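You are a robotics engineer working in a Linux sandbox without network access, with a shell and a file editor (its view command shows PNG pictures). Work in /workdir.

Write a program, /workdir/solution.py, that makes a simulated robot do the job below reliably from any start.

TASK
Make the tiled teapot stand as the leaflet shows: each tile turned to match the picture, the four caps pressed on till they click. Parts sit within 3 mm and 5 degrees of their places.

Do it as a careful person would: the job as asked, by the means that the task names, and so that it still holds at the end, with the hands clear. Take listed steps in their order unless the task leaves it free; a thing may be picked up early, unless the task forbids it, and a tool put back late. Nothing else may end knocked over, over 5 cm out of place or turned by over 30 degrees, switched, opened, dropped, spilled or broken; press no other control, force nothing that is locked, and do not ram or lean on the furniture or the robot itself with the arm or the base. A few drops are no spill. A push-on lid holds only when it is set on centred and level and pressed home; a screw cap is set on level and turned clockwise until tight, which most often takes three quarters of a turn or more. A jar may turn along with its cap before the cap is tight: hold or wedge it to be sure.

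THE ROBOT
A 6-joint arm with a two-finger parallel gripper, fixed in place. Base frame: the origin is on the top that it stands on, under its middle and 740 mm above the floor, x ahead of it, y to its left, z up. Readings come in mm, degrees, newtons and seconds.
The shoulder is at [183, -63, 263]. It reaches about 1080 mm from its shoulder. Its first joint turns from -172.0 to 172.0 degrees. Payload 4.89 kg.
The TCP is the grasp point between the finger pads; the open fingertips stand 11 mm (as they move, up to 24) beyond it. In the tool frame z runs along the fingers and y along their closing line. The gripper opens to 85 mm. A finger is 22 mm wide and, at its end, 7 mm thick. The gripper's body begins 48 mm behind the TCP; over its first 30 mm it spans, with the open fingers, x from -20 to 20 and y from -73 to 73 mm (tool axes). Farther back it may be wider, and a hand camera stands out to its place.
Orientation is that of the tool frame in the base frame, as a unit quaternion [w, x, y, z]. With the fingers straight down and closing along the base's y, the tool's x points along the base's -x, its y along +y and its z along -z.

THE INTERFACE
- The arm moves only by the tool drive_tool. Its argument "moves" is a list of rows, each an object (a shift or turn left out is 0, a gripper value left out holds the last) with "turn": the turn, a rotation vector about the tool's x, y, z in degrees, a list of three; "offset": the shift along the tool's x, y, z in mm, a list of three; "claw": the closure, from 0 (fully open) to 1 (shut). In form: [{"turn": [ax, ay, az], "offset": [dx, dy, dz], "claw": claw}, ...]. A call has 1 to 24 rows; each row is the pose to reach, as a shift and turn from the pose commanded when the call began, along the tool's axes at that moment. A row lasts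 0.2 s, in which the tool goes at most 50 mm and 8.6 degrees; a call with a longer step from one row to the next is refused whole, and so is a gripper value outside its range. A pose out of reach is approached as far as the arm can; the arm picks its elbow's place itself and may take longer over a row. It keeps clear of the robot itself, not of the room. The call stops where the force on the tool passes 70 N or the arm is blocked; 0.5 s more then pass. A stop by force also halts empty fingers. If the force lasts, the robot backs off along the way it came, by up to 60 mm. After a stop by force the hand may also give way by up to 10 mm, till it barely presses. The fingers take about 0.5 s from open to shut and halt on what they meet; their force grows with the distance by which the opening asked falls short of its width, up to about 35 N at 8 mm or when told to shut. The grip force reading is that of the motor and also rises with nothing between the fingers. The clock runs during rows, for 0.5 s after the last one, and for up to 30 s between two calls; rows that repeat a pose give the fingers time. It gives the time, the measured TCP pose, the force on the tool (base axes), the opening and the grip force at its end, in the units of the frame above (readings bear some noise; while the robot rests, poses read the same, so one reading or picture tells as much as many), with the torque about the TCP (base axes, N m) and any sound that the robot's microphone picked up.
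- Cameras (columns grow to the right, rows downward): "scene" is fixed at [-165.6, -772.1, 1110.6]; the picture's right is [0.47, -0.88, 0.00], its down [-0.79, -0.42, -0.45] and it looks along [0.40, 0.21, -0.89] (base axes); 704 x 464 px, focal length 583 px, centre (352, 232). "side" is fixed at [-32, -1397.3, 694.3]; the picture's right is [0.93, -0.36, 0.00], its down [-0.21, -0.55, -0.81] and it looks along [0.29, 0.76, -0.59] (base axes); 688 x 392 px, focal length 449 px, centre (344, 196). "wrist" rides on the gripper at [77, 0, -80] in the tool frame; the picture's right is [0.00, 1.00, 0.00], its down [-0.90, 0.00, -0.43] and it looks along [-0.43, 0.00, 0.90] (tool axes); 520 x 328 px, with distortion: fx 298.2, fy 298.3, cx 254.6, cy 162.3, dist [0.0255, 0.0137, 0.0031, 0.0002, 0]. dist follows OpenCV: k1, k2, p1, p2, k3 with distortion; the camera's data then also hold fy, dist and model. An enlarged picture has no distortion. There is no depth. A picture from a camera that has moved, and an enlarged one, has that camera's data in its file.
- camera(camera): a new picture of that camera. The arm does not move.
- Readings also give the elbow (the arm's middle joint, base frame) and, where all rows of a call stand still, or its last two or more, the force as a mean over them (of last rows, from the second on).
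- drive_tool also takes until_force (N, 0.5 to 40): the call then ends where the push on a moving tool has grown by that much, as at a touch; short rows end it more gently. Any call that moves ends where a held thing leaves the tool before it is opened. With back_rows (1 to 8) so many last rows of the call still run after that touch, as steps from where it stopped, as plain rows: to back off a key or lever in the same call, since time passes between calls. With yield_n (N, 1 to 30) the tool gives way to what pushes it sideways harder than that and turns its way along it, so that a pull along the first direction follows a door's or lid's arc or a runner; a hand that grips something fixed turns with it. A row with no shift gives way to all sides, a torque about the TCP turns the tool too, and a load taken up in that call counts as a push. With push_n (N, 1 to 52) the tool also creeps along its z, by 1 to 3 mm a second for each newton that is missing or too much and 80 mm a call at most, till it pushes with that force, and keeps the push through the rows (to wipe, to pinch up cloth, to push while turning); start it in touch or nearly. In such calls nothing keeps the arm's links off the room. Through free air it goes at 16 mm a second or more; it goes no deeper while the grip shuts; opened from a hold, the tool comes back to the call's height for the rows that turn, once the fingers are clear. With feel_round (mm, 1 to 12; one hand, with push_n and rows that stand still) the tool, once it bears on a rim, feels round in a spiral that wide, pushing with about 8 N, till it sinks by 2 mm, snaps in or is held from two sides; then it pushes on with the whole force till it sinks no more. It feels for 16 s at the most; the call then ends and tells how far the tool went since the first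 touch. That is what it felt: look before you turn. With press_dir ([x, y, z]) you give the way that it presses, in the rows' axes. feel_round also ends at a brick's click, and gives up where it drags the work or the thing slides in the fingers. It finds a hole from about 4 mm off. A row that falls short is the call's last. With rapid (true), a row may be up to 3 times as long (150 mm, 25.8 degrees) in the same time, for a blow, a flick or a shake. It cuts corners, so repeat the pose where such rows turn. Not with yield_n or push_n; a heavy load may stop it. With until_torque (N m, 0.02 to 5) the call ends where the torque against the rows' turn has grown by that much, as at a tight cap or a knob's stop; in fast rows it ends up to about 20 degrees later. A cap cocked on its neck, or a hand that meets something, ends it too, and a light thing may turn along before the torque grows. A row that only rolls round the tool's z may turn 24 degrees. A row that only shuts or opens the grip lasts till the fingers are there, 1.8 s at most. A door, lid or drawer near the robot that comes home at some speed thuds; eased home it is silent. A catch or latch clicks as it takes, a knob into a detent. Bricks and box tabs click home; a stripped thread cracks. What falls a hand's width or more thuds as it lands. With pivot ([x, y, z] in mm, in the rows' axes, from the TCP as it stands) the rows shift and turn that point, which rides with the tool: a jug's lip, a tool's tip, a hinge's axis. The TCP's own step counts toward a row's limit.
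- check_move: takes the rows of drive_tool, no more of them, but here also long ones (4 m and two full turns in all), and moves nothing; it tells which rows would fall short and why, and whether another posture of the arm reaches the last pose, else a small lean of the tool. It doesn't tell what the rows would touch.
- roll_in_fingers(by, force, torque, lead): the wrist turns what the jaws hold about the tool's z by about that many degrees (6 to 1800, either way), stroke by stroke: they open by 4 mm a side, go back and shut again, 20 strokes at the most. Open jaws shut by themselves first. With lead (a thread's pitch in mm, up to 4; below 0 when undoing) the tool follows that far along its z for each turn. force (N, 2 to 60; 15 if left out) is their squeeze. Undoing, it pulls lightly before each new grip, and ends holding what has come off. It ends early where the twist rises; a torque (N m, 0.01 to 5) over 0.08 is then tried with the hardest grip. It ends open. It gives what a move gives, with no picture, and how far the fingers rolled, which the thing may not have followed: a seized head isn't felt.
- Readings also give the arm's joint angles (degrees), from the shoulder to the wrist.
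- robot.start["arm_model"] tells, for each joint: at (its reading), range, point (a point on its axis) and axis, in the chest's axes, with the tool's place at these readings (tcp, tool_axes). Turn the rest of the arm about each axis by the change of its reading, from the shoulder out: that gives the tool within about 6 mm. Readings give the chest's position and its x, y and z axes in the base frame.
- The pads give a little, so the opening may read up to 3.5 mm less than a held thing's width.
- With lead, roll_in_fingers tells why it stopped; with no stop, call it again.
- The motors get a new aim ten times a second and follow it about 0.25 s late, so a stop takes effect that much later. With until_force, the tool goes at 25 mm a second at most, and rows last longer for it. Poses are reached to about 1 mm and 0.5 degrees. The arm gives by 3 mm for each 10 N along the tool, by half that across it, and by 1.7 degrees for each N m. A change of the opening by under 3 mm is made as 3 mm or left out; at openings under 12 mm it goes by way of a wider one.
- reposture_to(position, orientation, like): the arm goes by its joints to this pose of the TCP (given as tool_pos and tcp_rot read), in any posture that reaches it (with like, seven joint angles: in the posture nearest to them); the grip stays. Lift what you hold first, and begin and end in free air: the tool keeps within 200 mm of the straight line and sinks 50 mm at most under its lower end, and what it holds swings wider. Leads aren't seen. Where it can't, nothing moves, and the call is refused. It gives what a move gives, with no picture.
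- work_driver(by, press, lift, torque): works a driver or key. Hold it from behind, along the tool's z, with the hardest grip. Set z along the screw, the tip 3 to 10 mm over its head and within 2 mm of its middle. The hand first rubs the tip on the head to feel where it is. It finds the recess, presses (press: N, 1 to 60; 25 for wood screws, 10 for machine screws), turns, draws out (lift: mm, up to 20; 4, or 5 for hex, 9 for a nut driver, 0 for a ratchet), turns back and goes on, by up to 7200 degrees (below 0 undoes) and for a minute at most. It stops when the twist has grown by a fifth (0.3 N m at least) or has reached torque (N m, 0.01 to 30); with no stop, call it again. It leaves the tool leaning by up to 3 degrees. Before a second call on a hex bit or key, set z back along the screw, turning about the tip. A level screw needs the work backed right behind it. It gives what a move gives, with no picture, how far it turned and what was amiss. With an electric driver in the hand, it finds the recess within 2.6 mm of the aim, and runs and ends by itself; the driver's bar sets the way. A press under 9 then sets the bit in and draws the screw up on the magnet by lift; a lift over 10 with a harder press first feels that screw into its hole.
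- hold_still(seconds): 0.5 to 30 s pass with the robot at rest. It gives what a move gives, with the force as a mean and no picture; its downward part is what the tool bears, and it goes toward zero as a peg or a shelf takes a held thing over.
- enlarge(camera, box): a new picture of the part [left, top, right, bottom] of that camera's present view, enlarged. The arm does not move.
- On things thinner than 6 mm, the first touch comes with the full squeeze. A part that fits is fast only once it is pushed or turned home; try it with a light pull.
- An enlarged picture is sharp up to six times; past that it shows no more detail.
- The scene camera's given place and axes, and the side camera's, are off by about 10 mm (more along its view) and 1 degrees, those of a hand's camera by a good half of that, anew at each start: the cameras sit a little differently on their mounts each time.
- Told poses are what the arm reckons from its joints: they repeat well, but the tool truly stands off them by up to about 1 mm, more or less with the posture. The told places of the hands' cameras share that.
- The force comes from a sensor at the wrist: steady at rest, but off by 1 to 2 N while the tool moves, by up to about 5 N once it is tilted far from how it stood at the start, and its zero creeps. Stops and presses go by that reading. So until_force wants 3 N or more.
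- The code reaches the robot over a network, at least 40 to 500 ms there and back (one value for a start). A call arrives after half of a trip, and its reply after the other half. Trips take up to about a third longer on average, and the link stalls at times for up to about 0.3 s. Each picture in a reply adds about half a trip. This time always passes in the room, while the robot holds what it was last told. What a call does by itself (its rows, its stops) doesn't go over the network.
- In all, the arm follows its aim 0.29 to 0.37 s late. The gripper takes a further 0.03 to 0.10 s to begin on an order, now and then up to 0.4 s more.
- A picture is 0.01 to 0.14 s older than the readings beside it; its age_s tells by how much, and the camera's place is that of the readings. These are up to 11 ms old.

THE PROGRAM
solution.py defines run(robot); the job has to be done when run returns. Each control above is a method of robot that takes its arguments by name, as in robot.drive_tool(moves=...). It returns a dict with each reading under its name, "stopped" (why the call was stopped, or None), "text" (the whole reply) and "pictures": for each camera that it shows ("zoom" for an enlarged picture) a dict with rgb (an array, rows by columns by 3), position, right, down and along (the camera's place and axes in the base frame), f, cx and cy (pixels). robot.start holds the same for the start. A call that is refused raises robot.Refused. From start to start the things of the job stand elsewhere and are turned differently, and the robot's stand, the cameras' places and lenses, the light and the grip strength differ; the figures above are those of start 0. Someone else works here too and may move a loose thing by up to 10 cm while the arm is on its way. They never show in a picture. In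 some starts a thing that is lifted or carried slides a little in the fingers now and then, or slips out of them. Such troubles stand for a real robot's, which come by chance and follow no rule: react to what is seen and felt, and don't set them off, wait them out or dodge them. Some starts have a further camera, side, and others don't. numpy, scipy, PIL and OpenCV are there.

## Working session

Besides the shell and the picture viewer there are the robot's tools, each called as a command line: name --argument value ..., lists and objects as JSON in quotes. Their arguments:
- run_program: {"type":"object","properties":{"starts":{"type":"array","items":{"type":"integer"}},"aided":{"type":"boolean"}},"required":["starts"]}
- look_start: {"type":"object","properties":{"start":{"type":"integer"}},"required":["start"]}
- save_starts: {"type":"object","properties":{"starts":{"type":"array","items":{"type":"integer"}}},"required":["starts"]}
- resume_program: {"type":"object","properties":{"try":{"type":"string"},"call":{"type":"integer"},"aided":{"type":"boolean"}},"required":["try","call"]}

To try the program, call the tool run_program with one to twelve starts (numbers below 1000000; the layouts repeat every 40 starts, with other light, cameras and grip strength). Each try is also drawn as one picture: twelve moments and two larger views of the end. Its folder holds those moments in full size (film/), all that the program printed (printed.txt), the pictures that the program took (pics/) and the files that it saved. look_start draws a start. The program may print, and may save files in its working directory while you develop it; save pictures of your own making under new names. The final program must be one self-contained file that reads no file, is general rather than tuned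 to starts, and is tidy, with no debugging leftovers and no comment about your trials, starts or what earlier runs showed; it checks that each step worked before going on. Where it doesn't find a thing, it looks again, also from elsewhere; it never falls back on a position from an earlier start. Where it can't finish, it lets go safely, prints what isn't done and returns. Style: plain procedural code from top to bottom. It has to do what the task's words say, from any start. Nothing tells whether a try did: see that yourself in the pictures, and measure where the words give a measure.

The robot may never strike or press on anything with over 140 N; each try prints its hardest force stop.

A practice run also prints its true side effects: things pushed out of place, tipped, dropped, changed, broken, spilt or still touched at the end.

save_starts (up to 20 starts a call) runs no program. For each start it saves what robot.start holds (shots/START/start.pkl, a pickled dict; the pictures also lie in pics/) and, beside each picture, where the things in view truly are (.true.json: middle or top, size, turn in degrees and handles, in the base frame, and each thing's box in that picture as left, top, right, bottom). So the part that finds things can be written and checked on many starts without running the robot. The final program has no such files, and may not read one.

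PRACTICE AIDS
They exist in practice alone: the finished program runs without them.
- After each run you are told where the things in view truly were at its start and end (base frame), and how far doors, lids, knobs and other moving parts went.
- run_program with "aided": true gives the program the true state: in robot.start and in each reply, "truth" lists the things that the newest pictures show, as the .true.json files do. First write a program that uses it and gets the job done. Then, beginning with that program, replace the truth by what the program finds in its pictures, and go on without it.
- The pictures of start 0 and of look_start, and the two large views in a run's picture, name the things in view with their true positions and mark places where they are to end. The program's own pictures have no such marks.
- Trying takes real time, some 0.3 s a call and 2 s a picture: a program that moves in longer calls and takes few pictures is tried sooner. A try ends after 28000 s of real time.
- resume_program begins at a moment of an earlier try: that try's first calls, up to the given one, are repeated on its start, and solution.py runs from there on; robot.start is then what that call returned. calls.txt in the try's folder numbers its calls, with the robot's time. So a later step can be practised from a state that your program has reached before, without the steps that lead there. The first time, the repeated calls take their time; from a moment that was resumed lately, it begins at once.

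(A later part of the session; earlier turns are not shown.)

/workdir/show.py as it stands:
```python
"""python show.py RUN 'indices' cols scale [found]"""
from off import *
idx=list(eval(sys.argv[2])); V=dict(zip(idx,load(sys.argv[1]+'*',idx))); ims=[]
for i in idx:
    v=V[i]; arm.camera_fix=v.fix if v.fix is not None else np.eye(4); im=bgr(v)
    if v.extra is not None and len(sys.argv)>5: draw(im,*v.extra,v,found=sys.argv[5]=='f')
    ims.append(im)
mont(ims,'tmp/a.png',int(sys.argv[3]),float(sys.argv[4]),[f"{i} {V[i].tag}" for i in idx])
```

```bash
cd /workdir; for f in runs/054_*/log.txt; do echo "== $f"; grep -v "check:\|anchor\|SWUNG\|lies\|bore" $f | grep -B3 "TROUBLE.*\(left the tool\|come up\)" | grep -v '!!' | cut -c1-150; done
```

```text
== runs/054_start160/log.txt
[1337|188] pregrasp [-0.01  0.31 -0.31  0.03  0.04  0.07] 0.56
[1342|188] gripped 16.0 of 15.9 force [-0.4  1.9  1.2] [ 0.04 -0.25 -0.18  0.01 -0.1   0.26]
[1345|189] held [-0. -0.  0.] [0. 0. 0.] at [-6.38  0.   23.15] q 0.0 w 16.0 
[1352|189] TROUBLE the cap did not come up cleanly
== runs/054_start162/log.txt
[ 253| 46] gripped 18.1 of 18.0 force [0.1 0.3 0.8] [-0.4   0.12 -0.2  -0.07 -0.09 -0.16]
[ 256| 47] held [-0.01  0.08 -0.01] [ 0.05 -0.03 -0.  ] at [-14.35  -0.03  19.66] q 0.89 w 18.1 
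[ 259| 47] TROUBLE the arm stopped on its way: stopped in row 6: the held thing left the tool; the commanded pose is now the measured one
--
[ 402| 73] pregrasp [-0.32 -0.55 -0.04  0.05  0.01 -0.01] 1.0
[ 407| 73] gripped 48.1 of 47.44 force [-0.5 -0.7  0.1] [-0.12  0.09 -0.31 -0.16 -0.16  0.02]
[ 410| 73] TROUBLE the arm did not get there: stopped in row 11: the held thing left the tool; the commanded pose is now the measured one
--
[ 682|119] pregrasp [-0.4  -0.1  -0.05 -0.   -0.01 -0.16] 1.0
[ 688|119] gripped 48.1 of 47.44 force [-0.3  1.1  1.2] [ 0.58 -0.13 -0.78  0.11  0.   -0.01]
[ 690|119] TROUBLE the arm did not get there: stopped in row 8: the held thing left the tool; the commanded pose is now the measured one
--
[ 977|165] pregrasp [-0.23  0.12  0.21  0.    0.02  0.11] 0.87
[ 982|165] gripped 18.1 of 18.0 force [-0.7  0.4  1.1] [ 0.06  0.4  -0.24  0.25 -0.07 -0.02]
[ 985|165] TROUBLE the arm did not get there: stopped in row 9: the held thing left the tool; the commanded pose is now the measured one
--
[1426|214] gripped 15.9 of 15.9 force [-0.6  0.7 -0.2] [-0.15  0.44  0.28 -0.11 -0.09  0.24]
[1429|215] held [-0.02  0.04 -0.  ] [-0.05 -0.1  -0.01] at [ 0.42 -0.1  22.21] q 0.97 w 15.9 
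[1436|216] TROUBLE the arm stopped on its way: stopped in row 6: the held thing left the tool; the commanded pose is now the measured one
== runs/054_start164/log.txt
== runs/054_start165/log.txt
== runs/054_start167/log.txt
[ 899|115] pregrasp [-0.29  0.44 -0.2  -0.    0.01  0.02] 1.0
[ 905|115] gripped 48.0 of 47.44 force [ 0.5 -3.  -0.6] [ 0.14 -0.03  0.01 -0.04 -0.05  0.2 ]
[ 908|115] TROUBLE the arm did not get there: stopped in row 11: the held thing left the tool; the commanded pose is now the measured one
--
[1095|143] pregrasp [-0.18  0.13 -0.1  -0.02  0.    0.05] 1.0
[1101|143] gripped 48.0 of 47.44 force [-0.8 -0.7  1.9] [ 0.06  0.63 -0.08  0.15 -0.06 -0.09]
[1104|143] TROUBLE the arm did not get there: stopped in row 9: the held thing left the tool; the commanded pose is now the measured one
--
[1198|158] plan cost 278.24 yaw -47.11 lean 10.0 stance [ 0. 10.  0.] False room 94.76
[1202|159] pregrasp [-0.33  0.09 -0.26  0.02 -0.04  0.02] 1.0
[1208|159] gripped 48.0 of 47.44 force [-0.3 -0.2  1.9] [-0.14 -0.1  -0.82  0.26  0.03 -0.23]
[1214|159] TROUBLE the corner tile did not come up cleanly
== runs/054_start169/log.txt
[ 213| 36] pregrasp [ 0.12  0.98 -0.07 -0.1   0.05 -0.32] 1.0
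[ 219| 36] gripped 14.0 of 14.0 force [ 0.  -0.2  0.4] [-0.47 -0.47 -0.38 -0.23 -0.12 -0.13]
[ 222| 37] held [-0.02 -0.   -0.27] [-0.05 -0.   -0.01] at [-67.4   -0.    28.67] q 0.46 w 14.0 
[ 229| 37] TROUBLE the rail did not come up cleanly
--
[ 251| 41] pregrasp [ 0.17  1.19 -0.06 -0.06 -0.09 -0.54] 0.98
[ 257| 41] gripped 14.0 of 14.0 force [-0.3  0.  -0.2] [-0.33 -0.07 -0.5  -0.11 -0.    0.01]
[ 260| 42] held [-0.02 -0.01 -0.09] [-0.37  0.01 -0.01] at [-67.93   0.01  28.88] q 0.46 w 14.0 
[ 267| 42] TROUBLE the rail did not come up cleanly
--
[ 299| 49] pregrasp [-0.01  0.98 -0.27 -0.04 -0.01 -0.47] 0.96
[ 305| 49] gripped 14.0 of 14.0 force [-0.3  0.4  1. ] [-0.84  0.35  0.4  -0.23  0.11 -0.09]
[ 308| 50] held [-0.05  0.   -0.24] [-0.58 -0.   -0.02] at [-67.69  -0.    27.62] q 0.46 w 14.0 
[ 315| 50] TROUBLE the rail did not come up cleanly
--
[ 634| 95] pregrasp [ 0.37 -0.13  0.09 -0.04  0.06 -0.01] 1.0
[ 640| 95] gripped 48.0 of 47.44 force [-0.4  0.7  0.7] [-0.1  -0.48  0.11 -0.06 -0.25 -0.04]
[ 646| 95] TROUBLE the arm stopped on its way: stopped in row 7: the held thing left the tool; the commanded pose is now the measured one
--
[ 783|118] pregrasp [-0.72  0.18 -0.19  0.03  0.02  0.04] 1.0
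[ 789|118] gripped 48.0 of 47.44 force [-1.1 -0.3  0.1] [ 0.3  -0.2  -0.14  0.   -0.11  0.06]
[ 792|118] TROUBLE the arm did not get there: stopped in row 9: the held thing left the tool; the commanded pose is now the measured one
--
[ 855|129] plan cost 288.29 yaw 177.9 lean 20.0 stance [ 0. 20.  0.] False room 20.4
[ 861|130] pregrasp [ 0.33 -0.44  0.45  0.04 -0.02 -0.01] 0.98
[ 867|130] gripped 48.0 of 47.44 force [-1.  -0.4  0.3] [ 0.09  0.07 -0.55 -0.02  0.05  0.22]
[ 873|130] TROUBLE the border tile did not come up cleanly
== runs/054_start170/log.txt
[ 380| 64] pregrasp [ 0.02  0.17  0.36  0.02 -0.02 -0.03] 0.9
[ 385| 64] gripped 48.1 of 47.44 force [ 2.5  1.  -0.6] [-0.62  0.48 -0.72 -0.16  0.13  0.02]
[ 388| 64] TROUBLE the arm did not get there: stopped in row 9: the held thing left the tool; the commanded pose is now the measured one
--
[ 440| 74] pregrasp [-0.06 -0.08  0.36  0.01 -0.09  0.02] 1.0
[ 445| 74] gripped 48.1 of 47.44 force [ 0.2 -0.2  0.4] [ 0.44 -0.1   0.24  0.24 -0.22 -0.06]
[ 447| 74] TROUBLE the arm did not get there: stopped in row 7: the held thing left the tool; the commanded pose is now the measured one
--
[ 978|159] pregrasp [ 0.12  0.33  0.33 -0.02 -0.07  0.08] 0.81
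[ 983|159] gripped 18.1 of 18.0 force [-0.5 -0.6  0. ] [ 0.43 -0.38 -0.08  0.01  0.16 -0.06]
[ 986|159] TROUBLE the arm did not get there: stopped in row 11: the held thing left the tool; the commanded pose is now the measured one
== runs/054_start171/log.txt
[1139|191] pregrasp [ 0.11  0.76 -0.19  0.04 -0.02  0.11] 1.0
[1144|191] gripped 48.0 of 47.44 force [0.3 0.6 1.3] [-0.02  0.29 -0.1   0.02 -0.26  0.02]
[1145|191] TROUBLE the arm did not get there: stopped in row 6: the held thing left the tool; the commanded pose is now the measured one
== runs/054_start175/log.txt
[ 554| 84] pregrasp [-0.43  0.08  0.08 -0.15 -0.05 -0.01] 1.0
[ 560| 84] gripped 48.0 of 47.44 force [ 0.3 -0.2  1.6] [-0.28 -0.42 -0.42 -0.17 -0.01 -0.13]
[ 562| 84] TROUBLE the arm did not get there: stopped in row 11: the held thing left the tool; the commanded pose is now the measured one
--
[1488|214] held [ 0.02 -0.57  0.02] [0.33 0.21 0.34] at [-5.63  0.21 23.17] q 0.83 w 16.1 
[1496|216] free spot [ 365.21 -480.07    0.  ] 0.08 0.08 0.1
[1498|216] TROUBLE the arm stopped on its way: stopped in row 4: the held thing left the tool; the commanded pose is now the measured one
== runs/054_start177/log.txt
[ 276| 42] pregrasp [ 0.48  0.13 -0.3  -0.02  0.14  0.01] 0.91
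[ 280| 42] gripped 18.0 of 18.0 force [ 0.3 -0.2  0.8] [ 0.29  0.15 -0.24 -0.15 -0.06  0.02]
[ 283| 42] TROUBLE the arm did not get there: stopped in row 10: the held thing left the tool; the commanded pose is now the measured one
--
[ 427| 69] pregrasp [ 0.06 -0.27 -0.39 -0.04 -0.08 -0.04] 1.0
[ 431| 69] gripped 48.0 of 47.44 force [ 0.1 -0.2  0.7] [-0.09 -0.    0.04  0.07 -0.15  0.35]
[ 436| 69] TROUBLE the arm stopped on its way: stopped in row 7: the held thing left the tool; the commanded pose is now the measured one
--
[ 597| 98] pregrasp [-0.08  0.16  0.19 -0.03  0.03 -0.06] 1.0
[ 601| 98] gripped 48.0 of 47.44 force [1.  0.  0.6] [ 0.45  0.28 -0.23  0.1   0.05 -0.11]
[ 607| 98] TROUBLE the arm stopped on its way: stopped in row 6: the held thing left the tool; the commanded pose is now the measured one
--
[1479|291] pregrasp [-0.61  0.04  0.21 -0.05  0.05  0.07] 0.86
[1484|291] gripped 48.0 of 47.44 force [-2.1  0.7  0.8] [ 0.56 -0.65  0.29  0.08 -0.04  0.08]
[1486|292] held [0.22 3.22 0.35] [-0.85 -0.13  2.37] at [-4.24 -0.13 25.76] q 0.98 w 48.0 
[1492|292] TROUBLE the face-down tile did not come up cleanly
--
[2387|530] pregrasp [ 0.09 -0.01  0.02 -0.   -0.01 -0.  ] 1.0
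[2392|530] gripped 48.0 of 47.44 force [-0.3  0.4  1. ] [ 0.05  0.42 -0.07  0.07 -0.09  0.01]
[2398|530] TROUBLE the arm stopped on its way: stopped in row 4: the held thing left the tool; the commanded pose is now the measured one
--
[2982|619] pregrasp [-0.47 -0.57  0.34  0.01 -0.   -0.05] 0.81
[2987|619] gripped 18.0 of 18.0 force [ 0.8 -0.3  1.1] [-0.08 -0.69  0.07  0.02 -0.26 -0.05]
[2989|619] TROUBLE the arm did not get there: stopped in row 10: the held thing left the tool; the commanded pose is now the measured one
--
[3296|660] gripped 15.6 of 15.9 force [-0.3  0.3  0.3] [ 0.2   0.1  -0.04  0.06  0.22  0.16]
[3299|661] held [ 0.01 -0.06  0.  ] [ 0.33 -0.18 -0.07] at [ 0.05 -0.18 20.24] q 1.0 w 15.6 
[3301|661] TROUBLE the arm stopped on its way: stopped in row 7: the held thing left the tool; the commanded pose is now the measured one
```

```bash
cd /workdir && for r in 027 028 033 035 041 043 046 054; do echo "$r runs $(ls -d runs/${r}_* | wc -l) lift $(cat runs/${r}_*/log.txt | grep -c 'TROUBLE the arm did not get there.*left the tool') way $(cat runs/${r}_*/log.txt | grep -c 'TROUBLE the arm stopped on its way.*left the tool') slid $(cat runs/${r}_*/log.txt | grep -c 'TROUBLE.*slid') unclean $(cat runs/${r}_*/log.txt | grep -c 'TROUBLE.*cleanly')"; done; diff runs/046_start60/solution.py runs/054_start160/solution.py; ./lg 054_start162 1400 1560 160 | head -40
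```

```text
027 runs 8 lift 7 way 6 slid 0 unclean 0
028 runs 10 lift 2 way 3 slid 0 unclean 1
033 runs 10 lift 5 way 3 slid 0 unclean 4
035 runs 12 lift 4 way 5 slid 0 unclean 2
041 runs 10 lift 5 way 5 slid 0 unclean 2
043 runs 10 lift 4 way 3 slid 4 unclean 0
046 runs 10 lift 0 way 8 slid 0 unclean 1
054 runs 10 lift 13 way 8 slid 0 unclean 7
1073c1073
<             T, quality = measure(kind, pose(z=3) @ home, bare, 4, (0, 0, 3, 0, 3, 0), fine=2)
---
>             T, quality = measure(kind, pose(z=3) @ home, bare, 4, (0, 0, 3, 1, 3, 0), fine=2)
1492a1493
>     T = at_height(T, max(T[2, 3], place.pose[2, 3]))
1528c1529
<     """Puts the wrist beyond the tool for a place too near the robot for the elbow to fold up for it.
---
>     """Puts the wrist beyond the tool for a place near the robot, for which the elbow would have to fold up far.
1530c1531,1532
<     The arm's small errors change with the side, so the base is then measured anew.
---
>     Folded up, the arm also bounces when it presses a cap. Its small errors change with the side,
>     so the base is then measured anew.
1532c1534,1535
<     side = 1 if reach_of(apply(room.base, place.pose[:3, 3])) - half_size(place.kind)[0] > 295 else -1
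---
>     near = 375 if place.kind == "cap" else 295 + half_size(place.kind)[0]
>     side = 1 if reach_of(apply(room.base, place.pose[:3, 3])) > near else -1
1675a1679,1689
> def draw_base_out():
>     """Draws the base outward by its farthest pin if the nearest one is too close to the robot for the hand."""
>     near, _, _, far = sorted((place for place in room.places if place.kind == "cap"),
>                              key=lambda place: reach_of(apply(room.base, place.pose[:3, 3])))
>     lack, way = 175 - reach_of(apply(room.base, near.pose[:3, 3])), unit((far.pose - near.pose)[:3, 3])
>     if lack > 25:
>         take_side(far)
>         nudge(far.pose[:3, 3] - (FINGER_HALF + 11) * way - 5 * UP, way, 8 + min(lack, 45), 20)
>         raise Trouble("the base stood too close to the robot, and has to be found anew")
> 
> 
1707c1721
<     """Presses a cap down on its pin, harder and harder, till it clicks."""
---
>     """Presses a cap down on its pin, harder and harder, till it has clicked."""
1709,1710d1722
<         if arm.clicks:
<             return
1712c1724
<         if not 5 < feel_towards(pose(z=-22) @ arm.aim, 4) < 12:
---
>         if not 3.8 < feel_towards(pose(z=-22) @ arm.aim, 4) < 12:
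1721,1722c1733,1735
<     if not arm.clicks:
<         raise Trouble("the cap does not click")
---
>         if arm.clicks:
>             return
>     raise Trouble("the cap does not click")
1829a1843
>         draw_base_out()
[1403|210] examine cap [ 188.04 -934.55 9. ] 0.94 [(0.99, 2)]
[1413|213] bore 0.04 0.05 0.88
[1413|213] bore 0.06 0.06 0.9
[1413|213] bore 0.12 0.09 0.89
[1413|213] -> [ 188.69 -933.02 15. ] yaw 0.0 tilt 0.0 q 0.85 
[1413|213] plan cost 335.96 yaw -105.0 lean 10.0 stance [ 0. 10. 0.] False room 327.64
[1421|214] pregrasp [ 0.23 -0.14 -0.41 0.01 -0.05 0.01] 0.9
[1426|214] gripped 15.9 of 15.9 force [-0.6 0.7 -0.2] [-0.15 0.44 0.28 -0.11 -0.09 0.24]
[1429|215] held [-0.02 0.04 -0. ] [-0.05 -0.1 -0.01] at [ 0.42 -0.1 22.21] q 0.97 w 15.9 
[1436|216] !! stopped in row 6: the held thing left the tool; the commanded pose is now the measured one
[1436|216] TROUBLE the arm stopped on its way: stopped in row 6: the held thing left the tool; the commanded pose is now the measured one
[1438|216] !! heard: thud, thud
[1438|216] ===== cap [ 82. -82.] call 940
[1442|217] examine cap [ 74.91 -503.66 10. ] 3.0 []
[1450|218] examine cap [ 74.91 -503.66 10. ] 3.0 []
[1455|219] examine cap [ 74.91 -503.66 10. ] 3.0 []
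[1458|220] examine cap [ 271.46 -471.99 9. ] 0.44 [(0.52, 152), (0.51, 139), (0.51, 31), (0.5, 58), (0.49, 84)]
[1474|223] bore 0.01 0.01 0.62
[1474|223] bore 0.01 0.01 0.64
[1474|223] -> [ 296.59 -484.5 29.33] yaw 7.11 tilt 57.83 q 0.38 
[1484|224] examine cap [ 425.77 -630.29 9. ] 0.31 [(0.54, 112), (0.52, 21), (0.37, 98), (0.35, 127)]
[1496|227] bore 0.02 0.02 0.37
[1496|227] bore 0.04 0.04 0.44
[1496|227] -> [ 426.45 -625.54 22.08] yaw -85.18 tilt 83.27 q 0.35 
```

```bash
cd /workdir && python show.py 054_start162 '[213,214,215,216,217,218]' 3 1 m
```

```text
(no output)
```

View /workdir/tmp/a.png

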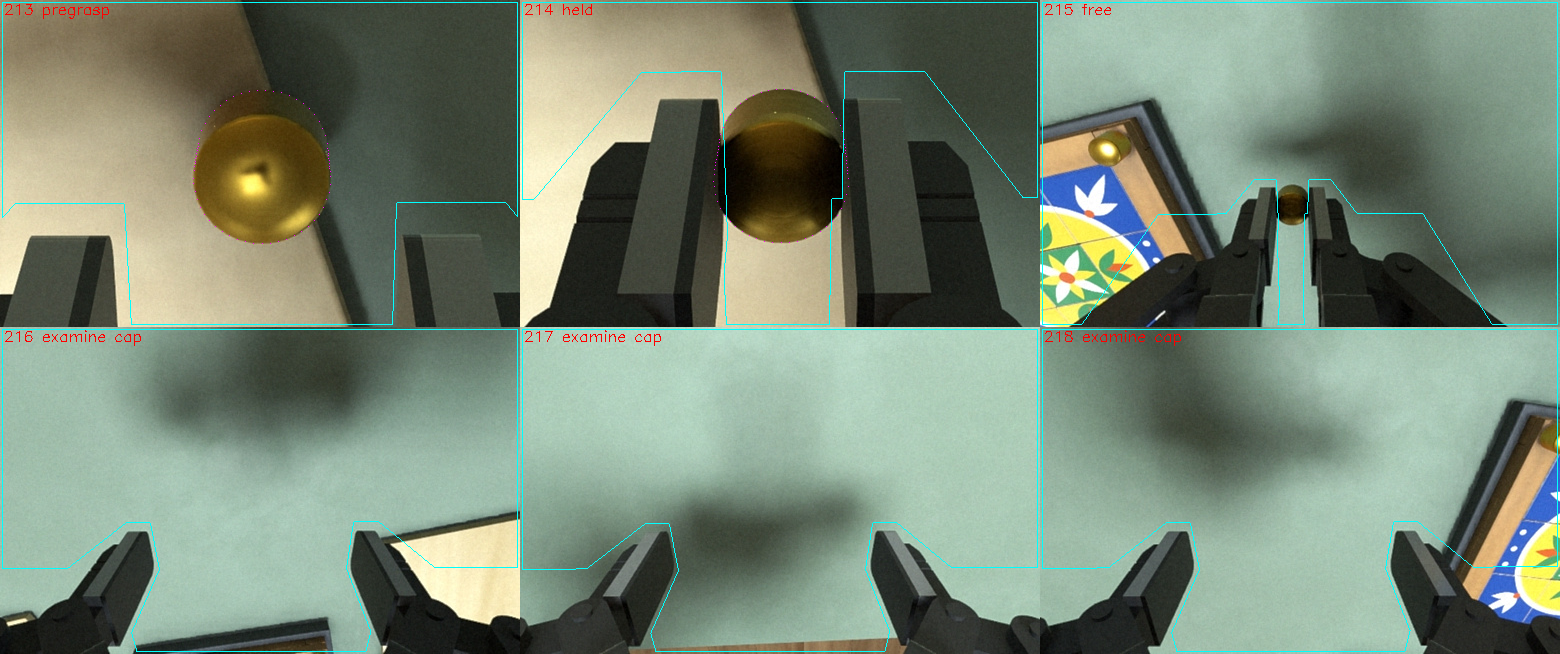

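```bash
cd /workdir && wc -l src/*.py && cat build.sh && cat src/5_look.py
```

```text
  455 src/1_motion.py
  140 src/2_shapes.py
  169 src/3_vision.py
   95 src/4_spot.py
  337 src/5_look.py
  574 src/6_handle.py
  117 src/7_main.py
   33 src/collect.py
   51 src/dev.py
    5 src/x_exp.py
    1 src/x_res.py
 1977 total
#!/bin/bash
# ./build.sh dev [extra] | final
cd /workdir
if [ "$1" = final ]; then cat src/[0-9]_*.py | grep -v '# DEV$' > solution.py; else cat src/[0-9]_*.py src/dev.py $2 > solution.py; fi
python -m py_compile solution.py && wc -l solution.py


# ---------------------------------------------------------------- looking round

LEVEL = (20, 20, 0, 0, 0, 5)     # the slack of a thing that stands flat on the table
SIDEWAYS = (1, 1, 1, 0, 0, 0)    # the slack for the small errors of a single view


def yaws_near(yaw, step=30):
    return sorted(yaw + np.arange(-180, 180, step), key=lambda other: abs(other - yaw))


def present_yaw():
    return yaw_and_lean(arm.aim)[0]


def look_at(point, distance, yaws, sideways=0.0):
    """Brings the hand camera this far from a point, at the first yaw that the arm can get to."""
    in_view = apply(arm.camera_mount @ arm.camera_fix, (sideways, -0.06 * distance, distance))
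    axis = np.cross(UP, unit(to_easy_reach(point)))
    for lean, yaw in sorted(product((0, 10, 20, 30), enumerate(yaws)), key=lambda way: way[0] + 2.5 * way[1][0]):
        T = downward(point, yaw[1], lean * axis) @ pose(*-in_view)
        if room.leaflet is None:
            T = at_height(T, max(T[2, 3], SURVEY_Z))
        if hand_room(T, OPEN) > 10 and travel(T, None if arm.held else OPEN):
            return True
    return False


def survey():
    """Pictures of the whole work area from above; from other places at each call."""
    room.surveys += 1
    arm.side = 1
    DEV.tag = "survey"  # DEV
    first = bearing(arm.aim[:3, 3] - room.middle) + 17 * room.surveys
    views = []
    for radius, turns in ((400, range(0, 360, 36)), (130, range(315, 0, -90))):
        for turn in turns:
            point = apply(pose(*room.middle, rz=first + turn), (radius, 0, 0))
            point += max(0, 270 - reach_of(point)) * unit(to_easy_reach(point))
            if look_at(point, 430, yaws_near(first + turn + 180, 45)):
                views.append(take_view())
    if not views:
        raise Trouble("the hand camera cannot be brought over the table")
    return views


def find_base_and_leaflet(views):
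    """Finds the base, and the leaflet on its stand, which the arm has to keep clear of.

    The base's x axis is made to point away from one who reads the leaflet.
    """
    def best_fit(kind, z, radius, least):
        fits = []
        for score, rough in spot(kind, plan_view(views, room.middle, radius, 7), 0.4)[:5]:
            T, quality = measure(kind, at_height(rough, z), views, 30, LEVEL, fine=10)
            fits.append((score * (quality + 0.1), T))
        merit, T = max(fits, key=lambda fit: fit[0], default=(0, None))
        log(kind, [round(float(s), 2) for s, _ in fits], numbers(T) if merit else None)  # DEV
        if merit < least:
            raise Trouble(f"the {kind} is not to be seen")
        return T

    base = best_fit("base", 0, 450, 0.16)
    room.middle = base[:3, 3]
    if room.leaflet is None:
        room.leaflet = best_fit("leaflet", 6, 500, 0.22)
    away = heading(room.leaflet if room.base is None else room.base)
    room.base = pose(*room.middle, rz=away + wrap(heading(base) - away, 90))


def without_fitted(view, kinds=PARTS):
    """The view with the parts of these kinds that are in the stand left out."""
    view = SimpleNamespace(**{**vars(view), "clear": view.clear.copy()})
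    for place in room.places:
        if place.seen is not None and place.kind in kinds:
            hide(view, shell(place.kind, room.base @ place.seen))
    return view


def base_views(yaw, distance, aim=(0, 0), sideways=0.0):
    """A picture of the base without what is on it, or none. aim is taken from the camera's side."""
    DEV.tag = "base"  # DEV
    point = apply(pose(*room.base[:3, 3], rz=yaw), (*aim, BASE_TOP))
    if not look_at(point, distance, yaws_near(yaw), sideways):
        return []
    return [without_fitted(take_view(shell("base", room.base), 15))]


def corner_views(yaw):
    """A picture of a corner of the base, from low enough for a held part to fall harmlessly."""
    return base_views(yaw, 175, (50, 70))


def measure_base(reach):
    """Measures the base from all four sides."""
    views = [view for yaw in square_yaw() + np.arange(0, 360, 90) for view in corner_views(yaw)]
    T, quality = measure("base", room.base, views, reach, LEVEL)
    if quality < 0.5:
        room.known = False
        raise Trouble("the base is no longer where it was seen")
    room.base = T


def calibrate():
    """Finds how the camera sits on the hand, from pictures of the base from all sides."""
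    far, near, old_fix = [], [], arm.camera_fix
    for yaw in square_yaw() + np.arange(0, 360, 90):
        far += base_views(yaw, 320, sideways=-80) + base_views(yaw, 320, sideways=80)
        near += corner_views(yaw)
    for views, reach, camera_slack in ((far + near, 25, (7, 7, 7, 1, 1, 1)), (near, 1.5, (1, 1, 0, 0, 0, 0))):
        room.base, quality = measure("base", room.base, views, reach, LEVEL, camera_slack)
        log("calibrated", numbers(room.base), quality, numbers(arm.camera_fix), len(views))  # DEV
        if quality < 0.55:
            arm.camera_fix = old_fix
            raise Trouble("the pictures of the base do not agree")


def square_yaw():
    """The yaw nearest to the present one that is square to the base."""
    return present_yaw() + wrap(heading(room.base) - present_yaw(), 90)


def is_fitted(kind, T):
    """Whether a part at about T is one that is already in its place."""
    return any(apart(T, room.base @ place.seen) < 11 and T[2, 3] < place.seen[2, 3] + 6
               and abs(wrap(heading(T) - heading(room.base @ place.seen), place.symmetry)) < 20
               for place in room.places if place.kind == kind and place.seen is not None)


def spot_loose(kind, view, middle, radius):
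    """Like spot, for the parts in a view that are not yet fitted."""
    alike = [] if kind in TILES else TILES if kind == "face-down tile" else [kind]
    view = without_fitted(without_yellow(view) if kind == "rail" else view, alike)
    hide(view, shell("leaflet", room.leaflet))
    doubt = {"rail": 0, "cap": 0.3}.get(kind, 0.1)     # much on the stand looks like a cap or a tile
    usual_height = {"rail": 14, "cap": 9}.get(kind, 20)
    return [(score - doubt * covers("base", room.base, T[:3, 3], 12), T)
            for score, T in spot(kind, plan_view([view], middle, radius, usual_height), 0.6)
            if not is_fitted(kind, T)]


def add_hint(kind, T, score):
    """Notes where a part of a kind may lie. A score of 2 is for one that has been measured."""
    rivals = [hint for hint in room.hints if hint.kind == kind and apart(hint.pose, T) < 14]
    if all(hint.score <= score for hint in rivals):
        room.hints = [hint for hint in room.hints if all(hint is not rival for rival in rivals)]
        room.hints.append(SimpleNamespace(kind=kind, pose=T, score=score))


def gather_hints(views):
    """Notes what the survey's pictures show of loose parts and of free table."""
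    room.hints = []
    wanted = {place.kind for place in (*room.places, room.turned_up) if place.seen is None}
    for view, kind in product(views, wanted):
        for score, T in spot_loose(kind, view, apply(camera_of(view), 400 * UP), 330):
            add_hint(kind, T, score)
    room.plan = plan_view(views, room.middle, 560, 0)


def ways_to_lie(kind, on_stand):
    """The ways in which a part may lie, as poses from the rough one, with the slack of each."""
    if kind.endswith("tile"):
        return [(pose(0, 0, 0, *lean, 0) @ pose(z=-TILE_THICK / 2), (6, 6, 6, 10, 10, 8))
                for lean in [(0, 0), *disc(0, 0, 17)[::12]]]
    if kind == "rail":
        return [(pose(ry=slope) @ pose(rx=roll), (8, 6, 6, 0.3, 3, 3))
                for slope, roll in product((0, 8, -8) if on_stand else (0,), (0, 35, 90, 180, 270, 325))]
    rolls = [(0, 0), (0, 180), *product(range(0, 360, 45), (40, 90))]
    return [(pose(rz=yaw) @ pose(ry=roll), (5, 5, 5, *[12 if roll % 180 else 2] * 2, 0)) for yaw, roll in rolls]


def bore_facing(T, view):
    """How squarely the end of a cap at T that should have the bore faces the camera."""
    return -unit(apply(inv(T), camera_of(view)[:3, 3]))[2]


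def shows_bore(T, view):
    """Whether a view shows the bore's sharp rim where a cap at T should have it."""
    T = measure("cap", T, [view], 2, SIDEWAYS)[0]
    circles = apply(T, [lifted(disc(0, 0, radius), -CAP_HALF) for radius in np.linspace(2.4, 6.4, 11)])
    shades = np.log(sample(cv2.GaussianBlur(view.rgb, (0, 0), 1), project(view, circles)[0]).mean(2) + 10)
    rim, face = (np.median(steps.max(0)) for steps in np.split(np.abs(np.diff(shades, axis=0)), [6]))
    log("   bore", rim, face, bore_facing(T, view))  # DEV
    return rim > 2.5 * face + 0.02


def measure_cap(T, views):
    """Tells the ends of a cap apart, whose outline fits T. Returns its pose and the quality."""
    ways = [measure("cap", T @ pose(rx=turn), views, 3, (3, 3, 3, 3, 3, 0), fine=1.2)[0] for turn in (0, 180)]
    with_bore = [T for T in ways if any(shows_bore(T, view) for view in views if bore_facing(T, view) > 0.3)]
    T = min(with_bore or ways, key=lambda T: max(bore_facing(T, view) for view in views))
    quality = np.mean([measure("cap", T, [view], 2, SIDEWAYS)[1] for view in views])
    for ground in (0, BOARD_TOP):
        if abs(T[2, 2]) > 0.99 and abs(T[2, 3] - CAP_HALF - ground) < 3:
            T = pose(*T[:2, 3], ground + CAP_HALF, rx=180 * (T[2, 2] < 0))
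    return T, quality


def unpainted_share(T, view):
    """The share of the upper face of a tile at T that a view shows without colour."""
    rgb = sample(view.rgb, project(view, apply(T, [lifted(disc(0, 0, 19), TILE_THICK / 2)]))[0])
    return np.mean(rgb.min(2) > 0.65 * rgb.max(2))


def measure_loose(kind, rough, views):
    """The pose of a loose part that best explains the views, and its quality."""
    def evidence(fit):
        return fit[1] * (sum(len(visible_edges(kind, fit[0], view)) for view in views) if kind == "rail" else 1)

    for home in (room.base @ place.pose for place in room.places if place.kind == kind == "rail"):
        if covers(kind, home, rough[:3, 3], 6) and abs(home[:3, 0] @ rough[:3, 0]) > 0.99:
            bare = [without_fitted(view, [kind]) for view in views]
            T, quality = measure(kind, pose(z=3) @ home, bare, 4, (0, 0, 3, 1, 3, 0), fine=2)
            if quality > 0.7:       # it hangs on the pins
                return T, quality
    sight, on_stand = (camera_of(views[0]) - rough)[:3, 3], covers("base", room.base, rough[:3, 3], 20)
    fits = [measure(kind, pose(*rise * sight / sight[2]) @ rough @ lie, views, 6, slack)
            for rise in ((0, 8, 16, 24) if on_stand else (0,)) for lie, slack in ways_to_lie(kind, on_stand)]
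    log("   lies", [(round(tilt(T)), round(float(q), 2), round(evidence((T, q)))) for T, q in sorted(fits, key=evidence)[::-1][:7]])  # DEV
    T, quality = max(fits, key=evidence)
    if kind == "cap":
        return measure_cap(T, views)
    if kind == "face-down tile":
        quality *= min(unpainted_share(T, view) for view in views) ** 2
    frame = lying_frame(kind, T)        # what lies nearly level is taken to lie level
    return frame @ (inv(frame) @ T).round(), quality


def examine(kind, hint):
    """Looks closely where a part may lie. Returns its pose and the pictures, or None."""
    def promise(one):
        score, T = one
        return score - min(apart(T, hint.pose), 40) / 200 - 0.15 * sum(apart(T, other) < 15 for other in tried)

    DEV.tag = "examine " + kind  # DEV
    yaw, tried = present_yaw(), []
    if kind == "rail":
        yaw += wrap(heading(hint.pose) + 90 - yaw, 180)
    for _ in range(3 if hint.score > 0.78 or reach_of(hint.pose[:3, 3]) < 250 else 1):
        if not look_at(hint.pose[:3, 3], 210, yaws_near(yaw), -40):
            return None
        yaw = present_yaw()
        found = spot_loose(kind, take_view(), hint.pose[:3, 3], 200)
        log("examine", kind, hint.pose[:3, 3], round(float(hint.score), 2), [(round(float(s), 2), round(apart(T, hint.pose))) for s, T in found][:5])  # DEV
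        if found:
            rough = max(found, key=promise)[1]
            tried.append(rough)
            views = [take_view(shell(kind, rough), 22)]
            # From one side alone, it stays open which way a cap leans, and whether a white tile only mirrors a lamp.
            for turn, sideways in ((120, -40), (240, -40)) if kind in ("cap", "face-down tile") else ((0, 50),):
                if look_at(rough[:3, 3], 210, yaws_near(yaw + turn), sideways):
                    views.append(take_view(shell(kind, rough), 22))
            T, quality = measure_loose(kind, rough, views)
            log("   ->", T[:3, 3], "yaw", heading(T), "tilt", tilt(T), "q", quality, dev_truth(kind, T)); dev_mark(kind, T); DEV.shots[-1]["rough"] = rough, len(views)  # DEV
            if quality > 0.6 and not is_fitted(kind, T):
                for score, other in found:
                    if other is not rough and (score > 0.9 or apart(other, hint.pose) < 14):
                        add_hint(kind, other, score)
                return T, views
        yaw += 150 if kind == "rail" else 100
    return None


def upset(T, place):
    """By what angle a part at T has to be turned over for its place."""
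    return abs(tilt(T) - tilt(place.pose))


def find_part(place):
    """Like examine, for any part for a place; if possible one that litters the stand or lies the right way up."""
    def suits(T, angle=50):
        return upset(T, place) < angle or covers("base", room.base, T[:3, 3], 20)

    def promise(hint):
        return hint.score if hint.score < 2 or suits(hint.pose) else 0.78 - upset(hint.pose, place) / 1e4

    for search in range(3):
        if search:
            gather_hints(survey())
        for _ in range(14):
            hints = [hint for hint in room.hints if hint.kind == place.kind]
            if place.kind == "rail" and search < 2:
                hints = [hint for hint in hints if hint.score != 2 or suits(hint.pose, 130)]
            if not hints:
                break
            hint = max(hints, key=promise)
            room.hints = [other for other in room.hints if other is not hint]
            found = examine(place.kind, hint)
            if found:
                add_hint(place.kind, found[0], 2)
                if suits(found[0]) or (hint.score == 2 and apart(found[0], hint.pose) < 14):
                    return found
    return None


def greenness(plan):
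    return cv2.GaussianBlur(plan.shades[..., 1] - plan.shades[..., 0], (5, 5), 1.5)


def table_greenness():
    """How green the survey's pictures show the table round the base."""
    places = room.plan.places
    rim = covers("base", room.base, places, 30) & ~covers("base", room.base, places, 10)
    return np.nanmedian(greenness(room.plan)[rim])


def free_spots():
    """Spots in easy reach where the survey showed bare table, the best first, with the taken places round each."""
    places = room.plan.places
    bare = (greenness(room.plan) > table_greenness() - 0.09) & ~covers("base", room.base, places, 20)
    bare[[0, -1]] = bare[:, [0, -1]] = False
    space = CELL * cv2.distanceTransform(np.uint8(bare), cv2.DIST_L2, 5)
    headroom = obstacle_distance(places + 60 * UP)
    awkward = length(to_easy_reach(places)) + length(places - room.middle) / 3
    merit = np.minimum(space, 160) + 0.5 * np.minimum(headroom, 280) - 0.3 * awkward
    merit -= 20 * sum(length(places - used) < 80 for used in room.used_spots)
    merit[(space < 55) | (apply(inv(room.leaflet), places)[..., 0] > -60)] = -np.inf
    merit[(reach_of(places) < 320) | (reach_of(places) > (850 if arm.side > 0 else 570))] = -np.inf
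    while merit.max() > -np.inf:
        middle = places[np.unravel_index(merit.argmax(), merit.shape)]
        merit[length(places - middle) < 60] = -np.inf
        if any(best_posture(downward(middle + TRAVEL_Z * UP, yaw))[0] > 25 for yaw in (0, 180)):
            yield middle, places[~bare & (length(places - middle) < 260)]


def taken_now(middle, radius):
    """Looks anew at the table round a spot. Returns the places there that are not bare."""
    DEV.tag = "free"  # DEV
    aims = apply(pose(*middle, rz=present_yaw()), [(0.4 * radius, 60, 0), (-0.4 * radius, -60, 0)])
    views = [take_view() for aim in aims if look_at(aim, 190, yaws_near(present_yaw()))]
    if not views:
        return middle[None]
    plan = plan_view(views, middle, radius, 0)
    green = greenness(plan)
    log("free spot", middle, table_greenness(), np.nanmin(green), np.nanmedian(green))  # DEV
    return plan.places[green < max(np.nanmedian(green), table_greenness() - 0.05) - 0.12]
```

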